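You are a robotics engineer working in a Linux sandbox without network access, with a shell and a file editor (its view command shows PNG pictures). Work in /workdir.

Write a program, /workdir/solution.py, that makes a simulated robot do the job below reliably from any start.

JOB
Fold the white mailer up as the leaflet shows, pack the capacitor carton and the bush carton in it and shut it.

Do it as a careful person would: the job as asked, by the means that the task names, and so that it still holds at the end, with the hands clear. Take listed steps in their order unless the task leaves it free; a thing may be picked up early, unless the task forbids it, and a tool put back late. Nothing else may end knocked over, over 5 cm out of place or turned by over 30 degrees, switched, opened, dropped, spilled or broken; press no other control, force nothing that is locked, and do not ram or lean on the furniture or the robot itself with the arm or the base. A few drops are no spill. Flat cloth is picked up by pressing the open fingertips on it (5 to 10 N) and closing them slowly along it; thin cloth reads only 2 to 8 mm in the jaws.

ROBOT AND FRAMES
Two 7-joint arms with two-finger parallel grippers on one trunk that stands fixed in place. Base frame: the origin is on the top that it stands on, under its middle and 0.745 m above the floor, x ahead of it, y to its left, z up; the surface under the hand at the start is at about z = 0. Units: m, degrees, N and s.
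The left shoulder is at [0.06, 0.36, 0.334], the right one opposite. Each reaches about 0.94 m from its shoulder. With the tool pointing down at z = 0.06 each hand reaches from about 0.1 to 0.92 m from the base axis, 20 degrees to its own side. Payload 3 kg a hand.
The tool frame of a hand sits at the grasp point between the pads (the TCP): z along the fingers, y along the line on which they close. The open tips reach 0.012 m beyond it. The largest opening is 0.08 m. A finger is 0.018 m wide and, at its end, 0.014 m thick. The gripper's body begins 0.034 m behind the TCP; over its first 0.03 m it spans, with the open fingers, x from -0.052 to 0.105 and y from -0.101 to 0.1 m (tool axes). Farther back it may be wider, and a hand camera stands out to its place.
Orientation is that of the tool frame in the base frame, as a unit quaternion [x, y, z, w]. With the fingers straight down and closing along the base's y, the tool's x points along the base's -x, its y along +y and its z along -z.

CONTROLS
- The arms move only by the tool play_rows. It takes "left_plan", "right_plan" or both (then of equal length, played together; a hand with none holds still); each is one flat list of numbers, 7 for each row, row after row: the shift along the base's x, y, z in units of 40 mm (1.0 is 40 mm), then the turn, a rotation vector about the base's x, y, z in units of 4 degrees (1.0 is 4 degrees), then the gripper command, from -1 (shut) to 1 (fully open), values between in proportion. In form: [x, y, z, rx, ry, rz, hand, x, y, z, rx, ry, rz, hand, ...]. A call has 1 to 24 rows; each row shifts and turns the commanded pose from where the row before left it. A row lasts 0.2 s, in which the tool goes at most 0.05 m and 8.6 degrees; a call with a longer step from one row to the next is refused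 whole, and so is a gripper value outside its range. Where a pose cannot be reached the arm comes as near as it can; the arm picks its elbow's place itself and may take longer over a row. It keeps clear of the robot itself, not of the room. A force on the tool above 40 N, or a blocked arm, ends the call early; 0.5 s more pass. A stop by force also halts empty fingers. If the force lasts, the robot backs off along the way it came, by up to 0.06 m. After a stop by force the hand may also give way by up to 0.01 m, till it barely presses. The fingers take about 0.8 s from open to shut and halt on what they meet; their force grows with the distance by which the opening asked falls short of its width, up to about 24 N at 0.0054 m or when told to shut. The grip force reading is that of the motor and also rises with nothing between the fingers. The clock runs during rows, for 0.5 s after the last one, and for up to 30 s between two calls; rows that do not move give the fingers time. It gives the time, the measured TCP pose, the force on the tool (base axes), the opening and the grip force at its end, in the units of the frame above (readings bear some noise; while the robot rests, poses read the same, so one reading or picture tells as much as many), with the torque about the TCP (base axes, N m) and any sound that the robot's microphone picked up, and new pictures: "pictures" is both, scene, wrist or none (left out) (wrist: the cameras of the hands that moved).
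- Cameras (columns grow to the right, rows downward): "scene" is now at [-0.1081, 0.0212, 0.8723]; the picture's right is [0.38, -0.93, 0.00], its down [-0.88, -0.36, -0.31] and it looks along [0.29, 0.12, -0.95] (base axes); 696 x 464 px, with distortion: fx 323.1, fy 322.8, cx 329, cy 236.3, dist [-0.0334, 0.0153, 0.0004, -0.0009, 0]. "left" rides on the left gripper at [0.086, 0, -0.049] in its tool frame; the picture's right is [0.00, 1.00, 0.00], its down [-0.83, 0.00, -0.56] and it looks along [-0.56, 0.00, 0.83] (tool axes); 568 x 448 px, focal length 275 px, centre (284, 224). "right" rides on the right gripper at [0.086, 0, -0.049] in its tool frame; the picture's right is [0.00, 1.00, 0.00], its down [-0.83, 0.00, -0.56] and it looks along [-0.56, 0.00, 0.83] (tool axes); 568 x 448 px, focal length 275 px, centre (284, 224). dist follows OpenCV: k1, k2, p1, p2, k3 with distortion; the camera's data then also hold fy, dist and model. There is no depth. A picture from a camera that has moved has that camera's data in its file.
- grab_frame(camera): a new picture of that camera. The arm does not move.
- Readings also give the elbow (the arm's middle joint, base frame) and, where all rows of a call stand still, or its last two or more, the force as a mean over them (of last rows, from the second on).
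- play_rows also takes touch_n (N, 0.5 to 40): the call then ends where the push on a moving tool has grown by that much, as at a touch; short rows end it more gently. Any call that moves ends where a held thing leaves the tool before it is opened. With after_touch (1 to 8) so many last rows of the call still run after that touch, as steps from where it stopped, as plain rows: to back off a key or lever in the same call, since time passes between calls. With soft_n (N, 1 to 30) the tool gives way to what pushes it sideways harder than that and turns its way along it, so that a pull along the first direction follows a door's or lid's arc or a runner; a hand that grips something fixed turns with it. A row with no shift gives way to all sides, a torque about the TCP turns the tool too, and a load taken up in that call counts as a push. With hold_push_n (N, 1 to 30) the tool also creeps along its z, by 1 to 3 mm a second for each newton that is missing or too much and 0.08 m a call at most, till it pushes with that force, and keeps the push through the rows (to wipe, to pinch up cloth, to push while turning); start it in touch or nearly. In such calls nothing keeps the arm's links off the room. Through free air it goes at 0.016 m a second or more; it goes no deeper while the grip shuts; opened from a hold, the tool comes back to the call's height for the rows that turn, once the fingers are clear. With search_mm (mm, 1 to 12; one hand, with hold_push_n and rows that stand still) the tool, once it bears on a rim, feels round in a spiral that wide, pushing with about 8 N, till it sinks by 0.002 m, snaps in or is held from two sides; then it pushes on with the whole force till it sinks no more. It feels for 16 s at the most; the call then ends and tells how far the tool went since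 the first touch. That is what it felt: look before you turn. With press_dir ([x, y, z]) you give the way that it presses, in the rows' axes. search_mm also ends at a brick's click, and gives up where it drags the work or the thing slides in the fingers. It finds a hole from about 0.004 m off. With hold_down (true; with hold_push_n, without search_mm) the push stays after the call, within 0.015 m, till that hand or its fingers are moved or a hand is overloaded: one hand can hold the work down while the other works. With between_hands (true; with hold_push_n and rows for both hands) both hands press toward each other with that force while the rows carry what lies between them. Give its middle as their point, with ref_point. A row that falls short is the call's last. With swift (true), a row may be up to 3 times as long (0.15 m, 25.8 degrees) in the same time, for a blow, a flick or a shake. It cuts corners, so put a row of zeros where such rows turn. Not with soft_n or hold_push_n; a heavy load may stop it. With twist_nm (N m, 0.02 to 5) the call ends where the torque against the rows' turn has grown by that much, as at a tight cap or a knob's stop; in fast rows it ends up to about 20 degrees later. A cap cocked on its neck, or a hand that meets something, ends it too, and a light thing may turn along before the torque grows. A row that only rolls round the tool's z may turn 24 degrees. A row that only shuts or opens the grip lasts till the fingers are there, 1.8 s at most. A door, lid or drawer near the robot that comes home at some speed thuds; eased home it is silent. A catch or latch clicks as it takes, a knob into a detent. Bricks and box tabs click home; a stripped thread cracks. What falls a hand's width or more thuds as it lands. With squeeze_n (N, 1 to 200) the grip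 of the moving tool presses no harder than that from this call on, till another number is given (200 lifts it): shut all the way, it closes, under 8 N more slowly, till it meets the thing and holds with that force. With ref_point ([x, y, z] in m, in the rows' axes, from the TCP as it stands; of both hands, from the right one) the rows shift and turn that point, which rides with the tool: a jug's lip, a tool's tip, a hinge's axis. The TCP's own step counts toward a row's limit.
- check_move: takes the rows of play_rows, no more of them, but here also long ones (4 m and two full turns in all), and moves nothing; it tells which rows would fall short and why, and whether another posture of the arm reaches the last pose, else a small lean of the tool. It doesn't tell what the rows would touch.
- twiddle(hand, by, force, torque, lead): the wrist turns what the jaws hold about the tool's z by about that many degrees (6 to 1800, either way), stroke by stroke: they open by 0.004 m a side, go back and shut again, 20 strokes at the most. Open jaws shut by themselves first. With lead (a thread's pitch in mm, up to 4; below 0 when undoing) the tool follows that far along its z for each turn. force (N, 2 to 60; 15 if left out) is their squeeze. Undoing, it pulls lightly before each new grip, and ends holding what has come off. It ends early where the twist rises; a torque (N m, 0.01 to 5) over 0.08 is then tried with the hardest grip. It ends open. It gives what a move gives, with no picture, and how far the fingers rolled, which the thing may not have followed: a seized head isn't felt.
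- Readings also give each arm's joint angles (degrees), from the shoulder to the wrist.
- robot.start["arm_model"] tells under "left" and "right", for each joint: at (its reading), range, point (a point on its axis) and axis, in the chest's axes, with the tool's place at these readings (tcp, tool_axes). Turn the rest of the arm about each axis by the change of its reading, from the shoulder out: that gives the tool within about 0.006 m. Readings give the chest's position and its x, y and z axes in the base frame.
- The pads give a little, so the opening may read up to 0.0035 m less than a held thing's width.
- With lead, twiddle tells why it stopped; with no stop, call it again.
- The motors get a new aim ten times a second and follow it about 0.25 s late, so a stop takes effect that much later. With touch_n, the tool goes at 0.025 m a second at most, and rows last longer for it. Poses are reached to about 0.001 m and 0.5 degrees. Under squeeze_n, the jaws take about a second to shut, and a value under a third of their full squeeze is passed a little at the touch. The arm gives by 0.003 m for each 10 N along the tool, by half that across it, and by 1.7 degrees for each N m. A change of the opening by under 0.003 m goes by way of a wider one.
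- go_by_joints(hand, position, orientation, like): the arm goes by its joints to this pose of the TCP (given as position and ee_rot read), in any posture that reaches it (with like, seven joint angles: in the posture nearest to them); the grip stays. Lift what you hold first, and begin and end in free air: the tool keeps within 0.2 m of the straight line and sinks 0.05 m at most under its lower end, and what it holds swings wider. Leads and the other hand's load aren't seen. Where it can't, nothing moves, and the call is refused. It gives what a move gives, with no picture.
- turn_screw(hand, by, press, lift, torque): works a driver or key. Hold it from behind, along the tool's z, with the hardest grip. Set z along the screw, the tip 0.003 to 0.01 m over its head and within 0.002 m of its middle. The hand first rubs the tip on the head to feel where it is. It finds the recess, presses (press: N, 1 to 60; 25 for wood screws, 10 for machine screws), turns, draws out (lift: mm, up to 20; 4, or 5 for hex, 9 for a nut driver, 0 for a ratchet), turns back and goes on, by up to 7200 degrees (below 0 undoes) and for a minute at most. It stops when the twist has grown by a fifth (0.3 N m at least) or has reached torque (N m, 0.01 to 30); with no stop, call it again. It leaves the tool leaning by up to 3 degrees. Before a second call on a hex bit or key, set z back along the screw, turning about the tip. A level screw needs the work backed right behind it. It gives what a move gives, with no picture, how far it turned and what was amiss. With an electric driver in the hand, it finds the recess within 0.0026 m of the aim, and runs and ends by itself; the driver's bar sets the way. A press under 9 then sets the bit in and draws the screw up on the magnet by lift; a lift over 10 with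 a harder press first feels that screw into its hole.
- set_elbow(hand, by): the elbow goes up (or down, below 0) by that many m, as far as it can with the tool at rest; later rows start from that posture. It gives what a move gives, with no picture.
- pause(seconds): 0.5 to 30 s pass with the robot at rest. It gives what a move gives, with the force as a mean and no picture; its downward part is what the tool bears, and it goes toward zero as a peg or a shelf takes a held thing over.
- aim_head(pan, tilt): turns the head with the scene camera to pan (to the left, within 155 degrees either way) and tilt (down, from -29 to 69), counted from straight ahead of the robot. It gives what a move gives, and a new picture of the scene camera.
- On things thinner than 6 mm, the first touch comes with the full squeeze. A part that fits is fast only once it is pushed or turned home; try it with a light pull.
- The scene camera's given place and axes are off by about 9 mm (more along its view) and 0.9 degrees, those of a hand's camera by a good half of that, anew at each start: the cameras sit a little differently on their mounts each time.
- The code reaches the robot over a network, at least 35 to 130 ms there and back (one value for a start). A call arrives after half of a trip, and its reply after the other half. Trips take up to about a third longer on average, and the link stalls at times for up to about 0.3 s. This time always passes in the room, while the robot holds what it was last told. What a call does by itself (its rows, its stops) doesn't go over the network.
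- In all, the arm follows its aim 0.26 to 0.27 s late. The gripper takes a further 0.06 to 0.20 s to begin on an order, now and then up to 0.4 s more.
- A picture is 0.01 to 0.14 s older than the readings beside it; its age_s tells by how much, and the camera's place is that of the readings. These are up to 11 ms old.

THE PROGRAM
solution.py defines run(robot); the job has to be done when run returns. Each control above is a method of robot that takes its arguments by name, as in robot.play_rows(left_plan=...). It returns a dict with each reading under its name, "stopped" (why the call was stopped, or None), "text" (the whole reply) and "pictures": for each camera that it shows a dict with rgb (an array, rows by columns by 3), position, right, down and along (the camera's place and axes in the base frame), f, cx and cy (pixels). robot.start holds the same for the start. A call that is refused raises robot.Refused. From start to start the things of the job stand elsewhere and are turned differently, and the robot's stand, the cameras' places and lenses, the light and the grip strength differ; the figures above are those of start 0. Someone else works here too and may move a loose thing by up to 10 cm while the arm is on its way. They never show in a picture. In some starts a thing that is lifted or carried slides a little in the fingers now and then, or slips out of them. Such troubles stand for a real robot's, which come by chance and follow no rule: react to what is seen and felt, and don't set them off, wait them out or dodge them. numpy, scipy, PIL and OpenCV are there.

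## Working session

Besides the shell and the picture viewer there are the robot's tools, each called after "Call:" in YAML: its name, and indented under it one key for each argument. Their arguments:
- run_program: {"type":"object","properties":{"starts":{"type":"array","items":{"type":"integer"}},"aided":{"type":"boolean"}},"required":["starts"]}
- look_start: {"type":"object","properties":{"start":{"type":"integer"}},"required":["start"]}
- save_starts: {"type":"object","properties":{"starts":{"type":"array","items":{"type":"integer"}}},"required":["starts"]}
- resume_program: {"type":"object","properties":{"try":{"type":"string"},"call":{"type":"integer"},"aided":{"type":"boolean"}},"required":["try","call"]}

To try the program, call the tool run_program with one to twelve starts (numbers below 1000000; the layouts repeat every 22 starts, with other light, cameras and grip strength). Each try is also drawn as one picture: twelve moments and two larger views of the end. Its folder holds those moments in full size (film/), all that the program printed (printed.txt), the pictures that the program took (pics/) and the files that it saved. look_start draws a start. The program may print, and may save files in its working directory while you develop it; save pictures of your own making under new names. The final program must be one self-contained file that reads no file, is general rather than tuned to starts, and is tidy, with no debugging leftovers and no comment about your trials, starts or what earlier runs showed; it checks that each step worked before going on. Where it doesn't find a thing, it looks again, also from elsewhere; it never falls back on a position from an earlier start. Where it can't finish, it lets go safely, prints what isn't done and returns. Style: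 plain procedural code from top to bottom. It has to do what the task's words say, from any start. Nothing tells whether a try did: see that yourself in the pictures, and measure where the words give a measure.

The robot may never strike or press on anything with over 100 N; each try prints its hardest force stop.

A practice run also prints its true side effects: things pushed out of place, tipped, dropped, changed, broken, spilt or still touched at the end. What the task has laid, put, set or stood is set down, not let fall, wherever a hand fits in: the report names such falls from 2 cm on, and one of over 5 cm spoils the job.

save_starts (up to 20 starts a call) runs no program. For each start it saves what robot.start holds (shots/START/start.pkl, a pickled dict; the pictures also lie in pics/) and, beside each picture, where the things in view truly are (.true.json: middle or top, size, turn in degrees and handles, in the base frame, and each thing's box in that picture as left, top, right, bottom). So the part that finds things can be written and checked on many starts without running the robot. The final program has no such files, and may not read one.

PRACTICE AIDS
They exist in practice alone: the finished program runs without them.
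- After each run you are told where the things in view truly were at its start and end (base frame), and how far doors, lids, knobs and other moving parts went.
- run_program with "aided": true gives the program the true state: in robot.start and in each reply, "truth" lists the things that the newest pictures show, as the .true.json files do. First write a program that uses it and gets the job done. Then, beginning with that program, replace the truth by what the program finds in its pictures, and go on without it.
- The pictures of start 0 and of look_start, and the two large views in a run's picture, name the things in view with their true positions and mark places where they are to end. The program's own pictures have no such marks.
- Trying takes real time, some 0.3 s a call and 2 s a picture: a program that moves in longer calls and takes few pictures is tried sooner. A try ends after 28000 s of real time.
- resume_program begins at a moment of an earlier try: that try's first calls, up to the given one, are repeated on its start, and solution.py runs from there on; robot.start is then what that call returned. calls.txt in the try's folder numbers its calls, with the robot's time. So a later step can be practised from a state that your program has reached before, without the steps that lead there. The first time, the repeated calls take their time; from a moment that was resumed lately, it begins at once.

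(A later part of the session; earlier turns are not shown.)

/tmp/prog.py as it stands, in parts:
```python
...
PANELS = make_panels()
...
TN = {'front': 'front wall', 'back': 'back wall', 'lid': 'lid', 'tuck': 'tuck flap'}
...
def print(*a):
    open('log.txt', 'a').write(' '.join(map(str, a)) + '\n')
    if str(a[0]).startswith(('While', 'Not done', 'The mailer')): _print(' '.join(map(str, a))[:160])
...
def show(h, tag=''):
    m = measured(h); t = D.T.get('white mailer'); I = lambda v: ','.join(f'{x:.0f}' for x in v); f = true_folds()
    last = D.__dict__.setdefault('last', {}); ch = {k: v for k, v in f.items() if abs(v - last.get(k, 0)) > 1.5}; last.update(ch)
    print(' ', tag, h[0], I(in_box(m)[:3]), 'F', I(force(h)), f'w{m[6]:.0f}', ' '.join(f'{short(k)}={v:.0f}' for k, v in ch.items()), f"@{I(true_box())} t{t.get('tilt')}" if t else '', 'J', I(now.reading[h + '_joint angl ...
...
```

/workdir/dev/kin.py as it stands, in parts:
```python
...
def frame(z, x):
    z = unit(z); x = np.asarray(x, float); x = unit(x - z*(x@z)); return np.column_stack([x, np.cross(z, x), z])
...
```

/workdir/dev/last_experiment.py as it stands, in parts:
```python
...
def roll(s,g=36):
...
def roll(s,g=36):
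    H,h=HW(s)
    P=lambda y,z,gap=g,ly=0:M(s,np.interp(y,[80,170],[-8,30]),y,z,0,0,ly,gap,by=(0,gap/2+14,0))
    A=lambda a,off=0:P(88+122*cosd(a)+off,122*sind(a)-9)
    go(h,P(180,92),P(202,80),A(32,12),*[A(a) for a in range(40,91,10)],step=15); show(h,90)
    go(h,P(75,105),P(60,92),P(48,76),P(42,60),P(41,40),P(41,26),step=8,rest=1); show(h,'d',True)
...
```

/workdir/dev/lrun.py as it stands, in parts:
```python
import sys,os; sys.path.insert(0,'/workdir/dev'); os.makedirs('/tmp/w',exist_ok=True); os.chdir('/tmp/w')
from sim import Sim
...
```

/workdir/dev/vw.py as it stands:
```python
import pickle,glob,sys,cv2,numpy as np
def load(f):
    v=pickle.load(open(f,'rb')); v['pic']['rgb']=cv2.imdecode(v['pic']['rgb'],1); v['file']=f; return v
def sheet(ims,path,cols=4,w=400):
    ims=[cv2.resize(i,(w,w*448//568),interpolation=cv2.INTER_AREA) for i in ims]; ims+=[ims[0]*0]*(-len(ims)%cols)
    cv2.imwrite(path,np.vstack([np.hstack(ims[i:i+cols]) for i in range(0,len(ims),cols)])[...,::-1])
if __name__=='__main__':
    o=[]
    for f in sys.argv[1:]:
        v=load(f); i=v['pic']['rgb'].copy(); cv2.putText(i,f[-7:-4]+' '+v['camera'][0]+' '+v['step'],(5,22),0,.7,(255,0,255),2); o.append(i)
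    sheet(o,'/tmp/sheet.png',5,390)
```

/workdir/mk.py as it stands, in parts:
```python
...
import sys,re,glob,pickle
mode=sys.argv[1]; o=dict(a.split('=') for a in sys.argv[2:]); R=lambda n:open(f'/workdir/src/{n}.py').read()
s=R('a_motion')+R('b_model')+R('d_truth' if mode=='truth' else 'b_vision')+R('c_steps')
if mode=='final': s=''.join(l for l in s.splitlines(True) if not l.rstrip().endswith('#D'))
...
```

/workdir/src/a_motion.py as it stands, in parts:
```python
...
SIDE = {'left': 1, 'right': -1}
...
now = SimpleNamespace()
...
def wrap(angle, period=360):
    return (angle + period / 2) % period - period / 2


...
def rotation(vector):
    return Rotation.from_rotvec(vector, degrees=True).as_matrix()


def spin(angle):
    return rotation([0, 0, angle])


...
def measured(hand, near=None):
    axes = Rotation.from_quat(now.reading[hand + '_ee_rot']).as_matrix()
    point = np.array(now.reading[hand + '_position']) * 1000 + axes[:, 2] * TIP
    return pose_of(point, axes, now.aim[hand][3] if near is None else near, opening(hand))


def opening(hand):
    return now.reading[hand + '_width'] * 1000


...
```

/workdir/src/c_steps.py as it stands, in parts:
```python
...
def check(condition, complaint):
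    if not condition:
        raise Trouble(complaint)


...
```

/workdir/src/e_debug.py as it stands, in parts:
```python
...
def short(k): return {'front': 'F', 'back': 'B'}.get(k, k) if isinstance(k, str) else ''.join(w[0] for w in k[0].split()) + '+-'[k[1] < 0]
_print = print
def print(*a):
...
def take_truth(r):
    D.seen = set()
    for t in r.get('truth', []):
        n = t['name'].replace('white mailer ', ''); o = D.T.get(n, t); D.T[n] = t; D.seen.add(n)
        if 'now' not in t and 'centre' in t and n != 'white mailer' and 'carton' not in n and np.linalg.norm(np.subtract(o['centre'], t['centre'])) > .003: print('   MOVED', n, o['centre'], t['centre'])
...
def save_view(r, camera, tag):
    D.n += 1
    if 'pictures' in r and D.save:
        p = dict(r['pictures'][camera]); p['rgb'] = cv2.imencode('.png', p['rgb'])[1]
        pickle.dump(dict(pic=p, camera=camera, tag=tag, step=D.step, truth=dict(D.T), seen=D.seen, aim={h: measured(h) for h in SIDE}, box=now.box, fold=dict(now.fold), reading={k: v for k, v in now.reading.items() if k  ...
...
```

View /tmp/sheet.png

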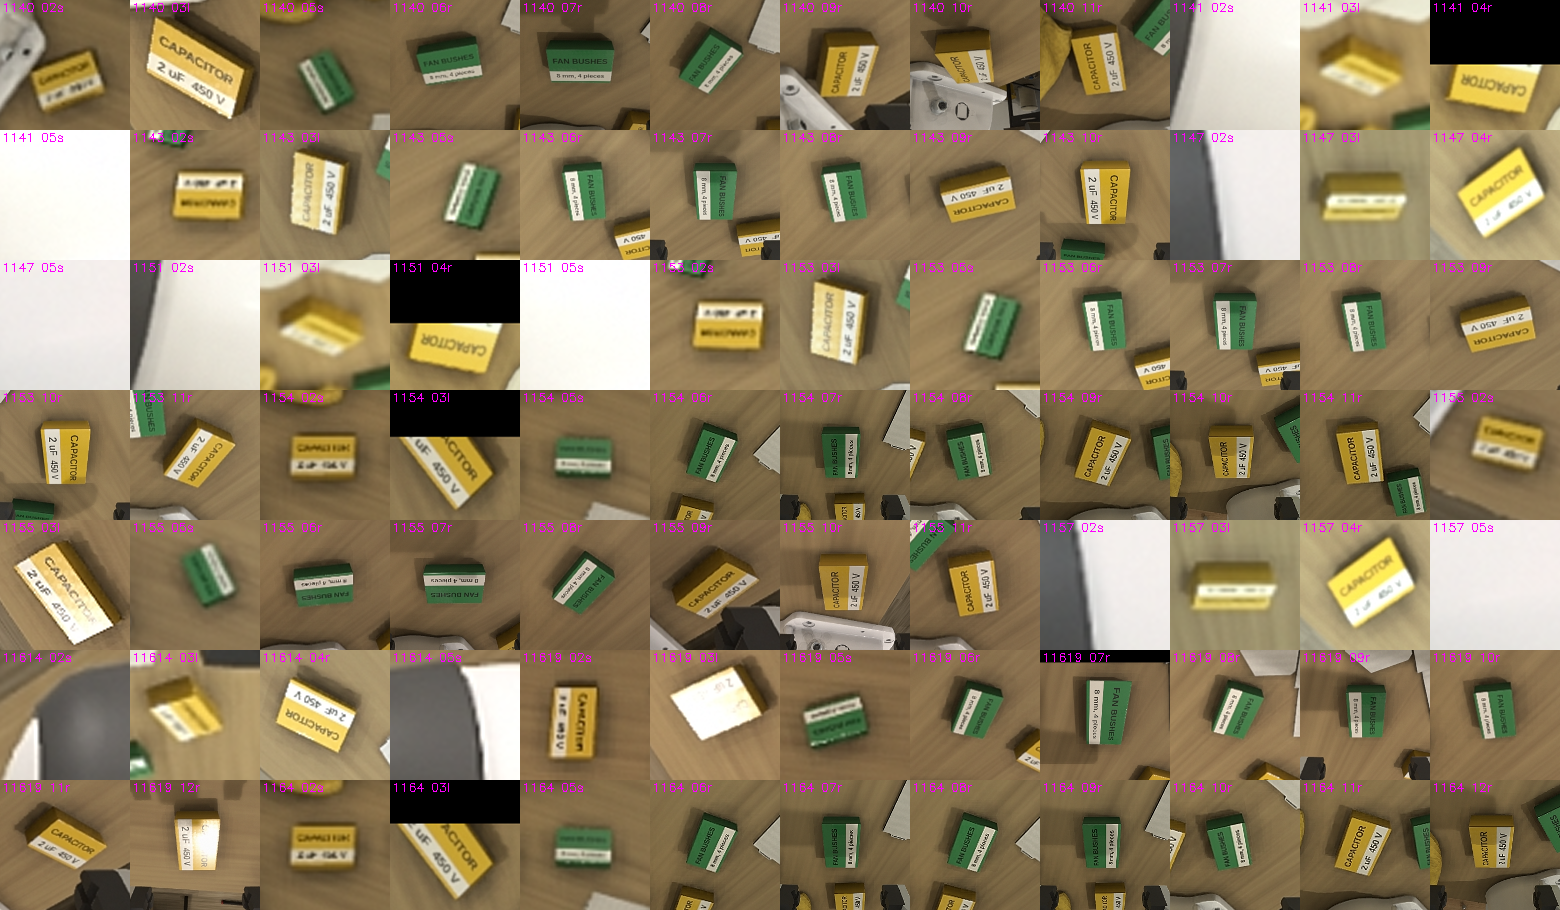

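```bash
cd /workdir && cat > src/b_vision.py <<'E'
def make_outline():
    """Points along the panels' edges, each with one farther along and one inside the panel."""
    slots = [[(x - 10.7, y - 2), (x + 10.7, y - 2), (x + 10.7, y + 2), (x - 10.7, y + 2)]
             for x in (-27.5, 27.5) for y in (-81, 81)]
    loops = [(i, panel.corners, 1) for i, panel in enumerate(PANELS.values())]
    rows = []
    for number, corners, inward in loops + [(0, np.array(slot), -1) for slot in slots]:
        inward *= np.sign(cv2.contourArea(np.float32(corners), True))
        for start, end in zip(corners, np.roll(corners, -1, 0)):
            length = np.linalg.norm(end - start)
            count = round(length / 7)
            inside = spin(90)[:2, :2] @ (end - start) * inward * 4.5 / length
            for share in (np.arange(count) + .5) / count:
                point = start + share * (end - start)
                hinges = [i for i, panel in enumerate(PANELS.values())
                          if i and number in (i, NAMES.index(panel.parent))
                          and abs((point - panel.hinge[:2]) @ panel.axis[1::-1]) < .1
                          and all(cv2.pointPolygonTest(np.float32(part.corners), point, True) > -.1
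                                  for part in (panel, PANELS[panel.parent]))]
                trio = [point, point + (end - start) / count, point + inside]
                rows.append((np.c_[trio, [1.5] * 3, [1] * 3], number, max(hinges, default=0)))
    points, panel, hinge = map(np.array, zip(*rows))
    return SimpleNamespace(points=points, panel=panel, hinge=hinge)


def carried_by(name):
    """The numbers of a panel and of all that hang on it."""
    return [NAMES.index(name)] + [number for child, panel in PANELS.items()
                                  if panel.parent == name for number in carried_by(child)]


NAMES = list(PANELS)
OUTLINE = make_outline()
SLABS = np.array([[[*panel.corners.min(0) + 1, .7], [*panel.corners.max(0) - 1, 2.3]]
                  for panel in PANELS.values()])


def rigid(turns, shifts):
    matrices = np.tile(np.eye(4), (len(turns), 1, 1))
    matrices[:, :3, :3], matrices[:, :3, 3] = rotation(turns), shifts
    return matrices


def panel_frames(folds):
    """For each set of fold angles, what takes each panel of the flat blank to its place."""
    frames = {None: np.eye(4)}
    for angles, (name, panel) in zip(folds.T, PANELS.items()):
        turn = rigid(angles[:, None] * panel.axis, panel.hinge)
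        turn[:, :3, 3] -= turn[:, :3, :3] @ panel.hinge
        frames[name] = frames[panel.parent] @ turn
    return np.stack([frames[name] for name in NAMES], 1)


# ---------------------------------------------------------------- pictures

def hand_blocks(hand, own):
    """Boxes round the parts of a hand, in its tool frame."""
    half = opening(hand) / 2
    blocks = [[[-33, -104, -100], [33, 104, -33]], [[-55, -45, -90], [-30, 45, -42]],
              [[-46, -46, -300], [46, 46, -95]]]
    for way in (1, -1):
        blocks += [[[-12, way * (half - 2), -8], [12, way * (half + 17), 14]],
                   [[-14, way * (half - 2), -36], [14, way * (half + 29), -8]]]
    return blocks if own else blocks + [[[30, -32, -105], [118, 32, -36]]]


def take_view(camera):
    """Take a picture and tell pale card from wood in it."""
    reply = now.robot.grab_frame(camera=camera)
    debug_view(reply, camera)  #D
    picture = reply['pictures'][camera]
    pose = np.eye(4)
    pose[:3] = np.transpose([picture[key] for key in ('right', 'down', 'along', 'position')])
    pose[:3, 3] *= 1000
    rgb = cv2.GaussianBlur(picture['rgb'].astype(np.float32), (0, 0), .7) + 1
    red, blue = rgb[..., 0], rgb[..., 2]
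    ratios = (blue / red)[red > 60]
    wood, white = np.percentile(ratios, 25), np.median(ratios[ratios > .8])
    pale = (blue / red - wood) / (white - wood)
    tone = np.maximum(pale * red / np.median(red[abs(pale) < .2]), -.05)
    blocks, tools = [], []
    for hand in SIDE:
        parts = hand_blocks(hand, hand == camera)
        turn = Rotation.from_quat(now.reading[hand + '_ee_rot']).as_rotvec(degrees=True)
        blocks += parts
        tools += [*rigid([turn] * len(parts), np.multiply(now.reading[hand + '_position'], 1000))]
    return SimpleNamespace(
        camera=camera, pose=pose, rgb=rgb, pale=pale, tone=np.float32(tone), slopes={},
        blocks=np.array(blocks), tools=np.array(tools), dist=picture.get('dist'),
        focal=np.array([picture['f'], picture.get('fy', picture['f'])]),
        centre=np.array([picture['cx'], picture['cy']]) - .5)


def to_camera(view, places, mounts=None):
    """What takes the frames of things at these places (x, y, turn) to the camera's frame."""
    mounts = now.mounts[view.camera][None] if mounts is None else mounts
    return (np.linalg.inv(view.pose @ rigid(mounts[:, 3:], mounts[:, :3]))
            @ rigid(places * [0, 0, 1], places * [1, 1, 0]))


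def project(view, matrices, points):
    """The pixels of points (with a fourth coordinate of 1), for each of these matrices."""
    local = points.reshape(len(points), -1, 4) @ matrices[:, :3].transpose(0, 2, 1)
    flat = local[..., :2] / np.maximum(local[..., 2:], .01)
    if view.dist is not None:
        square = np.minimum((flat ** 2).sum(-1, keepdims=True), 2)
        flat *= 1 + square * (view.dist[0] + square * view.dist[1])
    return (flat * view.focal + view.centre).reshape(len(local), *points.shape[1:-1], 2)


def sample(image, pixels):
    """An image's values at the nearest pixels, and 0 outside it."""
    columns, rows = np.moveaxis(np.rint(pixels).astype(int), -1, 0)
    padded = np.pad(image, [(1, 1), (1, 1), (0, 0)][:image.ndim])
    return padded[np.clip(rows + 1, 0, len(image) + 1), np.clip(columns + 1, 0, image.shape[1] + 1)]


def in_picture(view, pixels):
    return np.all((pixels > 4) & (pixels < np.subtract(view.tone.shape[::-1], 5)), axis=-1)


def hidden(points, frames, blocks):
    """Which points a block hides from the camera; points and frames are in the camera's frame."""
    turns = np.float32(frames[..., :3, :3]).swapaxes(-1, -2)
    rays = turns @ np.float32(points[:, None, :, :3]).swapaxes(-1, -2) + 1e-9
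    eye = -turns @ frames[..., :3, 3:]
    low, high = [np.float32(corner[..., None] - eye) / rays for corner in blocks.swapaxes(0, 1)]
    enter, leave = np.minimum(low, high).max(2), np.maximum(low, high).min(2)
    return np.any((enter < leave) & (enter < 1) & (leave > 0), axis=1)


def slopes(view, blur):
    """How the picture's tone steps at each pixel, compared with the tone there."""
    if blur not in view.slopes:
        tone = cv2.GaussianBlur(view.tone, (0, 0), blur)
        view.slopes[blur] = (np.dstack(np.gradient(tone)[::-1]) * np.float32(2 * np.hypot(blur, 1.2))
                             / (tone[..., None] + .2))
    return view.slopes[blur]


# ---------------------------------------------------------------- seeing the mailer

def visible_edges(view, box, folds, chosen=slice(None)):
    """The outline's points on the faces turned to the camera, flat and folded, and which show."""
    frames, matrix = panel_frames(folds), to_camera(view, box[None])[0]
    panel, hinge = OUTLINE.panel[chosen], OUTLINE.hinge[chosen]
    inside = (np.linalg.inv(matrix @ frames)[..., 2, 3] > 1.5)[:, panel]
    flat = OUTLINE.points[chosen] + np.where(inside, 1.5, -1.5)[..., None, None] * [0, 0, 1, 0]
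    folded = flat @ frames[:, panel].swapaxes(-1, -2)
    points = folded[:, :, 0] @ matrix.T
    shown = ((hinge == 0) | ~inside & (folds[:, hinge] > 50)) & ~(
        hidden(points, matrix @ frames, SLABS)
        | hidden(points, (to_camera(view, np.zeros((1, 3))) @ view.tools)[None], view.blocks))
    return flat, folded, shown


def edge_normals(pixels):
    """The outward normals of the outline's pieces in the picture, and their lengths."""
    normals = (pixels[..., 1, ::-1] - pixels[..., 0, ::-1]) * [1, -1]
    lengths = np.linalg.norm(normals, axis=-1, keepdims=True) + 1e-9
    depths = ((pixels[..., 0, :] - pixels[..., 2, :]) * normals).sum(-1, keepdims=True) / lengths
    return normals / lengths * np.sign(depths), np.minimum(lengths[..., 0], 8), abs(depths[..., 0])


def agreement(view, pixels, blur):
    """How well each piece of the outline lies on an edge of card (-1 to 1), and its length."""
    normals, lengths, depths = edge_normals(pixels)
    offsets = np.array([-1.5, 0, 1.5] if blur < 1 else [0])[:, None, None, None]
    steps = -(sample(slopes(view, blur), pixels[..., 0, :] + offsets * normals) * normals).sum(-1)
    wood = np.clip(1 - 3 * sample(view.pale, pixels[..., 2, :] - blur * normals), 0, 1)
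    return (np.clip(steps.max(0), -.2, 1) - .8 * wood * np.clip(depths - .7, 0, 1),
            lengths * in_picture(view, pixels[..., 0, :]))


def grid(*axes):
    return np.stack(np.meshgrid(*axes), -1).reshape(-1, len(axes))


def fold_angles():
    return np.array([now.fold[name] for name in NAMES], float)


def best_places(view, places, folds, blur, count=1):
    """The places at which the mailer's outline agrees best with the picture."""
    _, folded, shown = visible_edges(view, places.mean(0), folds[None])
    points = folded[shown][None, ::1 + shown.sum() // 130]
    scores = []
    for part in np.array_split(places, len(places) // 1500 + 1):
        values, lengths = agreement(view, project(view, to_camera(view, part), points), blur)
        scores += [*(values * (lengths > 0)).sum(1)]
    return places[np.argsort(scores)[:-count - 1:-1]]


def best_folds(view, box, folds, doubts):
    """Try the folds one by one; the less one is doubted, the more it takes to change it."""
    known, folds = fold_angles(), folds.copy()
    for number in np.flatnonzero(doubts > 3):
        chosen = np.isin(OUTLINE.panel, carried_by(NAMES[number]))
        step = 1.5 if chosen.sum() > 100 else 3
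        angles = known[number] + step * np.arange(-3 * doubts[number] // step, 3 * doubts[number] // step + 1)
        angles = angles[(angles > -step) & (angles < 125)]
        tries = np.tile(folds, (len(angles), 1))
        tries[:, number] = angles
        _, folded, shown = visible_edges(view, box, tries, chosen)
        values, lengths = agreement(view, project(view, to_camera(view, box[None]), folded), .5)
        scores = ((values - .35) * lengths * shown).sum(1)
        folds = tries[np.argmax(scores - 5 * abs(angles - known[number]) / doubts[number])]
    return folds


def edge_offsets(view, pixels, reach):
    """How far outward from each piece of the outline the picture has an edge, and how clearly."""
    normals, lengths, _ = edge_normals(pixels)
    offsets = np.arange(-reach - .5, reach + .6, .25)
    lines = np.float32(pixels[:, :1] + offsets[:, None] * normals[:, None])
    tones = cv2.remap(view.tone, lines, None, cv2.INTER_CUBIC)
    drops, offsets = tones[:, :-4] - tones[:, 4:], offsets[2:-2]
    best = np.argmax(drops * np.exp(-(offsets / reach) ** 2 / 8), axis=1)
    pick = np.arange(len(best)), best
    clarity = np.clip(3.5 * drops[pick] / (tones[:, 2:-2][pick] + .2) - .4, 0, 1)
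    return offsets[best], normals, (clarity * (abs(offsets[best]) < reach) * lengths / 8
                                    * in_picture(view, pixels[:, 0]))


def refine(views, state, known, doubts, reaches):
    """Fit place, folds and camera mount (one vector) to the edges, minding what is known."""
    for reach in reaches:
        tries = state + np.vstack([np.zeros(len(state)), .01 * np.eye(len(state))])
        frames = panel_frames(tries[:, 3:-6]).swapaxes(-1, -2)
        rows, misses = [np.diag(1 / doubts)], [(known - state) / doubts]
        for view in views:
            flat, _, shown = visible_edges(view, state[:3], state[None, 3:-6])
            check(shown.any(), 'the mailer is hidden')
            pixels = project(view, to_camera(view, tries[:, :3], tries[:, -6:]),
                             flat[shown] @ frames[:, OUTLINE.panel[shown[0]]])
            offsets, normals, weights = edge_offsets(view, pixels[0], reach)
            weights = np.sqrt(weights / (1 + (3 * offsets / reach) ** 2))
            rows.append(((pixels[1:, :, 0] - pixels[0, :, 0]) * normals).sum(-1).T * 100 * weights[:, None])
            misses.append(offsets * weights)
        state = state + np.linalg.lstsq(np.vstack(rows), np.hstack(misses), rcond=None)[0]
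    return state


def match(view, state):
    """How much of the outline the picture bears out: as a share, and in pixels."""
    _, folded, shown = visible_edges(view, state[:3], state[None, 3:-6])
    values, lengths = agreement(view, project(view, to_camera(view, state[None, :3]), folded), .5)
    found = (values * lengths)[shown].sum()
    return found / (lengths[shown].sum() + 50), found


def fit_mailer(view, box, doubts):
    """The mailer's place and folds near this place."""
    folds, mount = fold_angles(), now.mounts[view.camera]
    known = np.r_[box, folds, mount]
    spreads = np.r_[8, 8, 4, np.minimum(doubts, 10), [1e-3] * 6]
    states = []
    near = np.arange(-3, 4)
    for place in (box, best_places(view, box + grid(6 * near, 6 * near, 3 * near), folds, 3)[0]):
        state = np.r_[place, best_folds(view, place, folds, doubts), mount]
        state = refine([view], state, known, spreads, (6, 4, 3))
        state[3:-6] = best_folds(view, state[:3], state[3:-6], doubts)
        states.append(refine([view], state, known, spreads, (3, 2, 2)))
    return max(states, key=lambda state: match(view, state))
E
cat > dev/ev.py <<'E'
"""offline check of the vision on saved views"""
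import sys,glob,time,os,pickle; sys.path.insert(0,'/workdir/dev')
os.environ['OMP_NUM_THREADS']=os.environ['OPENBLAS_NUM_THREADS']='1'
from vw import *
cv2.setNumThreads(1)
R=lambda n:open(f'/workdir/src/{n}.py').read()
exec(compile(R('a_motion')+R('b_model'),'a','exec')); exec(compile(R('b_vision'),'/workdir/src/b_vision.py','exec')); exec(compile(R('c_steps'),'c','exec'))
exec(R('e_debug').split('_print = print')[0])
def debug_view(*a): pass
class Rob:
    def grab_frame(s,camera): return {'pictures':{camera:s.v['pic']}}
now.robot=Rob(); now.mounts={c:np.zeros(6) for c in ('scene','left','right')}
def setup(f):
    v=now.robot.v=load(f); now.reading=v['reading']; now.box=np.array(v['box'],float); now.fold=dict(v['fold']); now.aim=v['aim']; now.holder=v['holder']; now.cartons=v['cartons']
    t=v['truth']['white mailer']; tb=np.array([t['centre'][0]*1000,t['centre'][1]*1000,t['yaw']-90]); tb[2]=now.box[2]+wrap(tb[2]-now.box[2])
    v['tb']=tb; v['tf']=np.array([v['truth'][TN[k]]['now'] if k in TN and TN[k] in v['seen'] else now.fold[k] for k in NAMES]); v['tilt']=t['tilt']
    return v,take_view(v['camera'])
def draw(view,state,txt='',s=2,crop=True):
    im=cv2.resize(now.robot.v['pic']['rgb'],None,fx=s,fy=s,interpolation=2)
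    _,fo,sh=visible_edges(view,state[:3],state[None,3:20]); px=project(view,to_camera(view,state[None,:3]),fo); val,l=agreement(view,px,.5)
    for p,a,b in zip(px[sh][:,0],val[sh],l[sh]):
        if b: cv2.circle(im,tuple(np.rint(((p+.5)*s-.5)*8).astype(int).tolist()),11,(0,0,255) if a>.5 else (255,0,0),-1,16,3)
    if crop:
        c=np.median(px[sh&(l>0)][:,0],0) if (sh&(l>0)).any() else [284,224]; x,y=[int(np.clip(c[i]-w/2,0,W-w)*s) for i,(w,W) in enumerate(((380,im.shape[1]/s),(300,im.shape[0]/s)))]; im=im[y:y+300*s,x:x+380*s].copy()
    return cv2.putText(im,txt,(5,24),0,.8,(255,0,255),2)
def files(run): return sorted(glob.glob(f'/workdir/runs/{run}/v*.pkl'))
def peek(f): return pickle.load(open(f,'rb'))
E
cat > /tmp/e1.py <<'E'
exec(open('/workdir/dev/ev.py').read())
print(len(OUTLINE.panel),(OUTLINE.hinge>0).sum())
M={};o=[]
for run in '114_start0 115_start1 115_start3 115_start5 116_start4 116_start7 116_start14'.split():
  for h in SIDE:
    now.mounts[h]=np.zeros(6)
    fs=[f for f in files(run) if peek(f)['step']==f'measuring the {h} camera'][:3]
    if not fs: continue
    vs=[setup(f) for f in fs]; v=vs[-1][0]; views=[w for _,w in vs]; t0=time.time()
    k=np.r_[v['tb']+[3,-3,1],fold_angles(),np.zeros(6)]
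    s=refine(views,k,k,np.r_[20,20,5,[.3]*17,6,6,6,1,1,1],(14,10,6,4,3,2,2,2)); now.mounts[h]=s[-6:]; M[run.split('_')[1],h]=s[-6:]
    print(run,h[0],s[:3]-v['tb'],s[-6:-3],np.round(s[-3:],2).tolist(),np.abs(s[3:20]).max().round(1),[round(match(w,s)[0],2) for w in views],round(time.time()-t0,2))
    o.append(draw(views[-1],s,run,crop=False))
pickle.dump(M,open('/tmp/M.pkl','wb')); sheet(o[:1]+o[-1:],'/tmp/sheet.png',2,900)
E
python3 /tmp/e1.py
```

```text
Traceback (most recent call last):
  File "/tmp/e1.py", line 1, in <module>
    exec(open('/workdir/dev/ev.py').read())
    ~~~~^^^^^^^^^^^^^^^^^^^^^^^^^^^^^^^^^^^
  File "<string>", line 7, in <module>
  File "c", line 774, in <module>
NameError: name 'calibrate' is not defined
```

View /tmp/sheet.png

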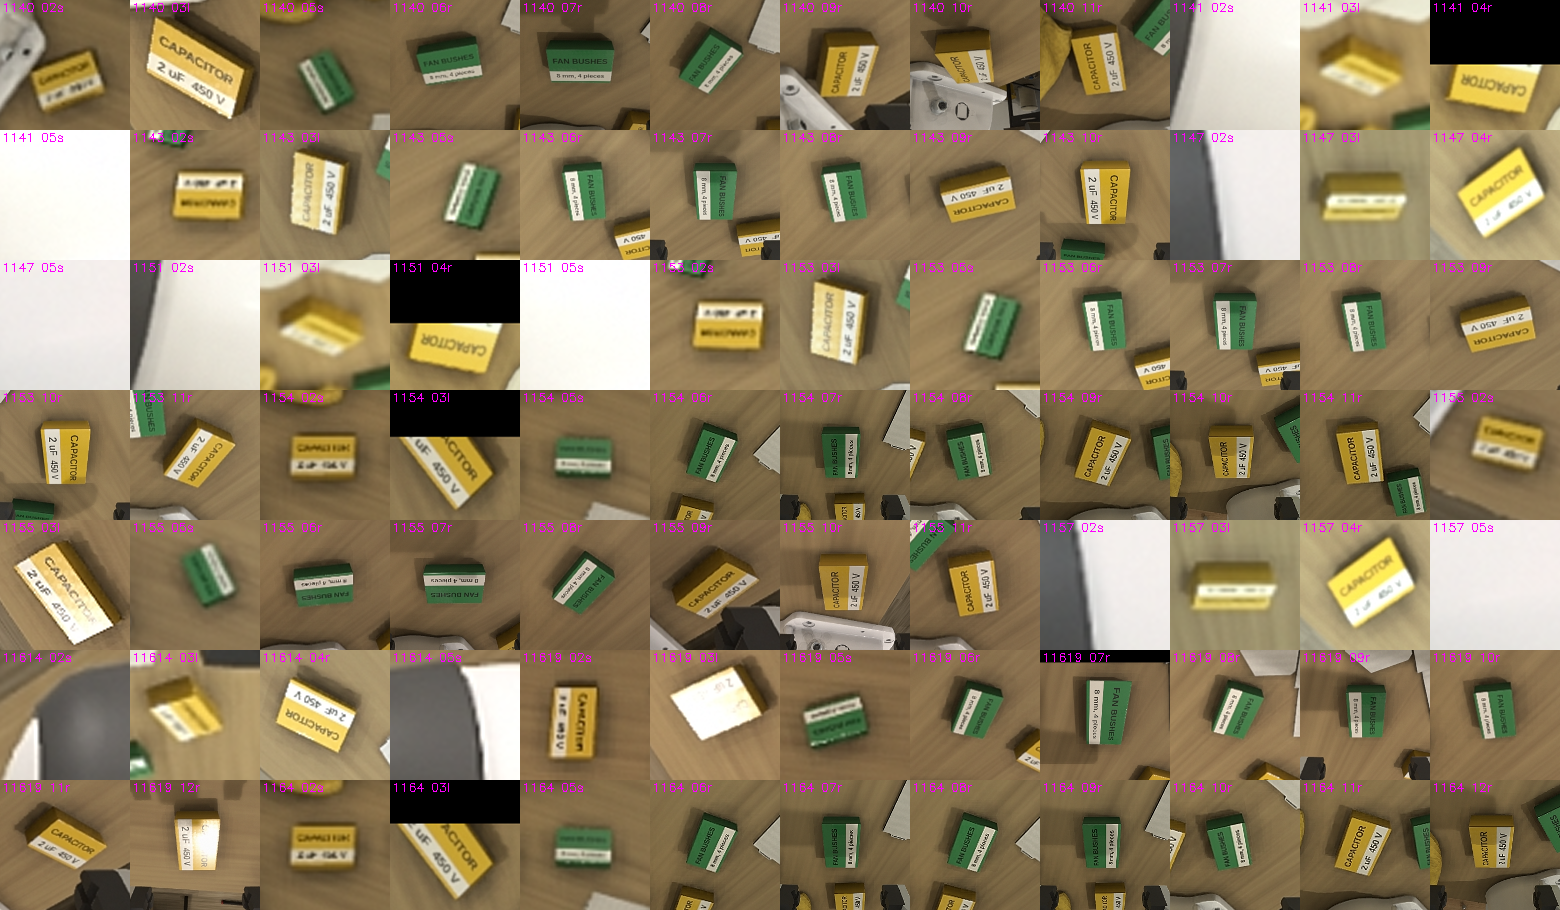

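```bash
cd /workdir && sed -i "s/exec(compile(R('c_steps'),'c','exec'))/exec(compile(R('c_steps').split('STEPS = ')[0],'c','exec'))/" dev/ev.py && python3 /tmp/e1.py
```

```text
785 473
114_start0 l [ 0.7  0.8 -0.1] [-1.2 -1.4 -1.6] [-0.08, -0.34, 0.32] 0.2 [np.float64(0.89), np.float64(0.83), np.float64(0.78)] 0.07
114_start0 r [ 1.1  0.5 -0.3] [ 4.2  2.3 14.9] [0.12, 0.07, -0.09] 0.4 [np.float64(0.81), np.float64(0.8), np.float64(0.8)] 0.07
115_start1 l [ 0.9  0.5 -0.5] [-1.   2.7  1.9] [0.2, 0.17, -0.07] 0.2 [np.float64(0.83), np.float64(0.74), np.float64(0.69)] 0.06
115_start1 r [ 1.  -0.6  0.3] [ -5.6   1.7 -10.1] [0.04, 0.21, 0.0] 0.4 [np.float64(0.78), np.float64(0.77), np.float64(0.76)] 0.07
115_start3 l [0.8 0.2 0.4] [ 0.9  0.3 10. ] [0.25, 0.02, -0.14] 0.4 [np.float64(0.87), np.float64(0.8), np.float64(0.76)] 0.07
115_start3 r [1.4 0.8 0.2] [0.8 1.2 8.2] [0.03, -0.45, -0.16] 0.3 [np.float64(0.81), np.float64(0.8), np.float64(0.79)] 0.07
115_start5 l [-0.2  1.  -0.3] [ 0.2 -7.3 -3.5] [0.01, -0.32, -0.05] 0.2 [np.float64(0.9), np.float64(0.82), np.float64(0.85)] 0.07
115_start5 r [1.1 0.8 0.1] [-1.2  1.   5. ] [0.28, 0.45, 0.29] 1.2 [np.float64(0.84), np.float64(0.82), np.float64(0.81)] 0.07
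116_start4 l [ 0.3 -0.1  0.3] [ 2.  -1.6  2.4] [-0.23, 0.37, 0.13] 0.3 [np.float64(0.87), np.float64(0.78), np.float64(0.77)] 0.07
116_start4 r [0.5 1.6 0.3] [ 3.   1.7 -6.8] [0.1, -0.05, 0.02] 0.6 [np.float64(0.85), np.float64(0.86), np.float64(0.87)] 0.07
116_start7 l [ 0.7 -0.1 -0.4] [-2.2  1.3  9.2] [0.04, 0.41, 0.06] 0.2 [np.float64(0.67), np.float64(0.72), np.float64(0.75)] 0.06
116_start7 r [-0.3  0.4 -0.1] [-4.3  2.5 -2. ] [0.33, -0.27, 0.05] 0.4 [np.float64(0.7), np.float64(0.71), np.float64(0.71)] 0.06
116_start14 l [ 0.5  0.2 -0.4] [ 4.5  4.6 -5. ] [0.13, -0.09, -0.27] 0.2 [np.float64(0.86), np.float64(0.77), np.float64(0.8)] 0.06
116_start14 r [-0.8  0.1  0.2] [5.2 0.5 1.2] [0.24, 0.4, 0.06] 0.4 [np.float64(0.81), np.float64(0.8), np.float64(0.82)] 0.06
```

View /tmp/sheet.png

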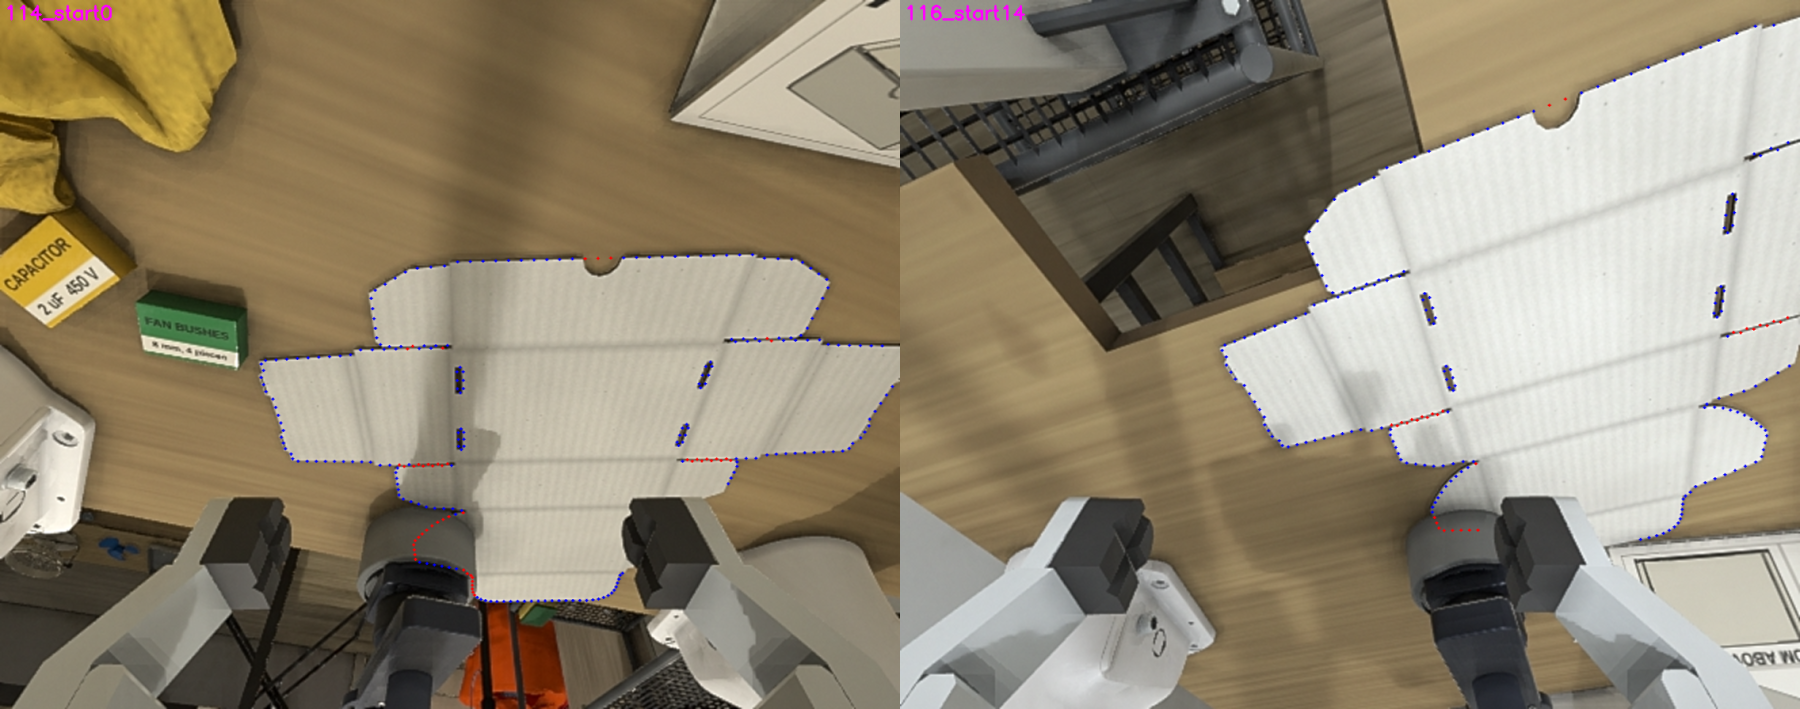

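```bash
cd /workdir && cat > /tmp/e2.py <<'E'
exec(open('/workdir/dev/ev.py').read())
from scipy.optimize import least_squares
import collections
E=collections.defaultdict(list)
for run in '114_start0 115_start1 115_start3 115_start5 116_start4 116_start7 116_start14'.split():
  for h in SIDE:
    now.mounts[h]=np.zeros(6)
    fs=[f for f in files(run) if peek(f)['step']==f'measuring the {h} camera'][:3]
    vs=[setup(f) for f in fs]; v=vs[-1][0]; views=[w for _,w in vs]
    k=np.r_[v['tb'],fold_angles(),np.zeros(6)]
    s=refine(views,k,k,np.r_[20,20,5,[.05]*17,6,6,10,1,1,1],(14,10,6,4,3,2,2,2)); now.mounts[h]=s[-6:]
    dat=[]
    for w in views:
        fl,fo,sh=visible_edges(w,s[:3],s[None,3:20]); P=fo[sh][None]; px=project(w,to_camera(w,s[None,:3]),P)[0]; o,n,wt=edge_offsets(w,px,2); g=wt>.4
        dat.append((w,P[:,g],px[g,0]+o[g,None]*n[g],n[g],w.focal.copy(),w.centre.copy()))
        dep=edge_normals(px)[2]
        for p,a,d in zip(fl[sh][g],o[g],dep[g]):
            t=np.abs(p[1]-p[0])[:2]; key=('x',round(p[0,0],1)) if t[0]<.01 else ('y',round(abs(p[0,1]),1)) if t[1]<.01 else ('s',round(t[0]/t[1],2))
            E[key].append(a*4.5/d)
    def res(p,mask):
        e=np.zeros(5); e[mask]=p[9:]; r=[]
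        for w,P,u,n,f,c in dat:
            w.focal=f*(1+e[0]/100); w.centre=c+e[2:4]; w.dist=[e[4]/100,0]
            r.append(((project(w,to_camera(w,p[None,:3],p[None,3:9]),P+[0,0,e[1],0])[0,:,0]-u)*n).sum(1))
        return np.hstack(r)
    out=''
    for mask in ([],[0],[1],[0,2,3],[0,2,3,4]):
        r=least_squares(res,np.r_[s[:3],s[-6:],np.zeros(len(mask))],args=(mask,),loss='cauchy',f_scale=.4)
        out+=f' | {np.median(abs(r.fun)):.2f} {r.x[:2]-v["tb"][:2]} {r.x[9:]}'
    print(run[9:],h[0],out.replace('  ',' '))
print({k[0]+str(k[1]):round(float(np.median(x)),1) for k,x in E.items() if abs(np.median(x))>.25 and len(x)>15})
E
python3 /tmp/e2.py
```

```text
0 l  | 0.23 [0.8 0.8] [] | 0.23 [0.8 0.8] [0.1] | 0.18 [0.2 1. ] [-214.9] | 0.19 [0.7 0.8] [-45.1  0.2 -61.2] | 0.21 [0.8 0.8] [-44.4  0. -60.  0.2]
0 r  | 0.24 [1. 0.5] [] | 0.22 [1.1 0.5] [0.5] | 0.23 [ 0.9 -0.1] [-159.4] | 0.21 [1.1 0.4] [-23.5 -0.2 -37.6] | 0.20 [1.1 0.5] [-25.1 -0. -39.3  0.1]
1 l  | 0.25 [1. 0.6] [] | 0.25 [1. 0.6] [-0.] | 0.17 [-11.9 -20.5] [-5978.9] | 0.23 [1.2 0.3] [ 69.3 -1.6 584.8] | 0.22 [1.1 0.6] [33.3 -0.5 77.3 0.7]
1 r  | 0.24 [ 1.1 -0.8] [] | 0.23 [ 1.2 -0.8] [0.1] | 0.19 [ 0.6 -1.8] [-384.2] | 0.22 [ 1. -0.9] [-52.7 -1.3 -67.3] | 0.24 [ 1. -0.9] [-38.6 -1.2 -55.1 -0.1]
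3 l  | 0.27 [0.8 0.3] [] | 0.27 [0.8 0.4] [0.3] | 0.22 [ 0.7 -0.4] [-111.3] | 0.28 [0.8 0.3] [-5.1 -0.6 -9.8] | 0.25 [0.9 0.3] [-31.7 -0.3 -46.4  0.4]
3 r  | 0.23 [1.4 0.7] [] | 0.23 [1.4 0.7] [0.5] | 0.23 [-3.1 -1.6] [-1841.2] | 0.21 [1.3 0.7] [ 66.4 -2.1 224.3] | 0.20 [1.3 0.7] [ 61.7 -1.6 193.8  0.2]
5 l  | 0.27 [-0.2 1.2] [] | 0.27 [-0.2 1.2] [0.5] | 0.24 [-0.5 0.1] [-339.9] | 0.27 [-0.1 1.2] [-27.1  0.5 -42.5] | 0.26 [-0.1 1.1] [-27.7  0.3 -42.8  0.1]
5 r  | 0.25 [1.4 1.1] [] | 0.25 [1.5 1.2] [0.1] | 0.20 [ -5.4 -12.7] [-2996.3] | 0.24 [1.4 1.1] [-15.6 -0.3 -25.9] | 0.24 [1.4 1. ] [-18.2 -0.6 -29.6 -0.1]
4 l  | 0.26 [ 0.5 -0.1] [] | 0.27 [ 0.5 -0.2] [-1.3] | 0.20 [ 0.5 -1.4] [-1484.6] | 0.26 [ 0.6 -0.2] [ 1.6 -1.5 6. ] | 0.25 [ 0.6 -0.2] [ -7.3 -1.4 -10.9 -0.4]
4 r  | 0.25 [0.5 1.6] [] | 0.20 [0.6 1.7] [0.9] | 0.23 [0.5 1.1] [-144.1] | 0.18 [0.5 1.7] [-28.1 -1. -44.1] | 0.18 [0.5 1.7] [-31.8 -0.6 -48.1  0.1]
7 l  | 0.23 [ 0.7 -0. ] [] | 0.21 [ 0.7 -0. ] [0.7] | 0.19 [-1.7 -0.3] [-596.] | 0.19 [0.7 0. ] [24.5 0.2 53.4] | 0.19 [ 0.7 -0.1] [11.4 -0.3 22.2 0.2]
7 r  | 0.26 [-0.3 0.3] [] | 0.26 [-0.3 0.3] [0.1] | 0.22 [0.5 1.1] [432.2] | 0.24 [-0.3 0.3] [ 69.1 -0.4 245.5] | 0.23 [-0.4 0.2] [ 79.1  0.7 353.7  0.6]
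14 l  | 0.24 [0.5 0.2] [] | 0.23 [0.5 0.3] [0.3] | 0.21 [ 0.1 -1.4] [984.3] | 0.23 [0.5 0.3] [-10.9  0.3 -19.2] | 0.24 [0.4 0.3] [23.2 0.5 49.8 -0.7]
14 r  | 0.24 [-0.9 0.1] [] | 0.22 [-0.8 0.1] [0.5] | 0.22 [-1.4 -1.1] [-213.4] | 0.23 [-0.8 0.1] [ 5.1 -0.1 8.7] | 0.22 [-0.9 0.1] [ 1.3 -0.1 1.7 0.1]
{'x-111.5': -0.7, 'x-212.5': -1.1, 'x-263.0': 0.8, 's0.27': 0.8, 'y72.0': -0.3, 'y132.5': 0.3, 's0.31': 0.8, 's0.77': 1.4, 's1.2': 1.2, 's1.43': 0.8, 'y125.5': 0.6, 's0.35': 0.6, 'x50.0': -0.3, 'x-50.0': -0.7, 'y209.5': 0.5, 'y212.5': -0.3, 'y83.0': -0.3, 'x-16.8': -0.3, 'x16.8': -0.3}
```

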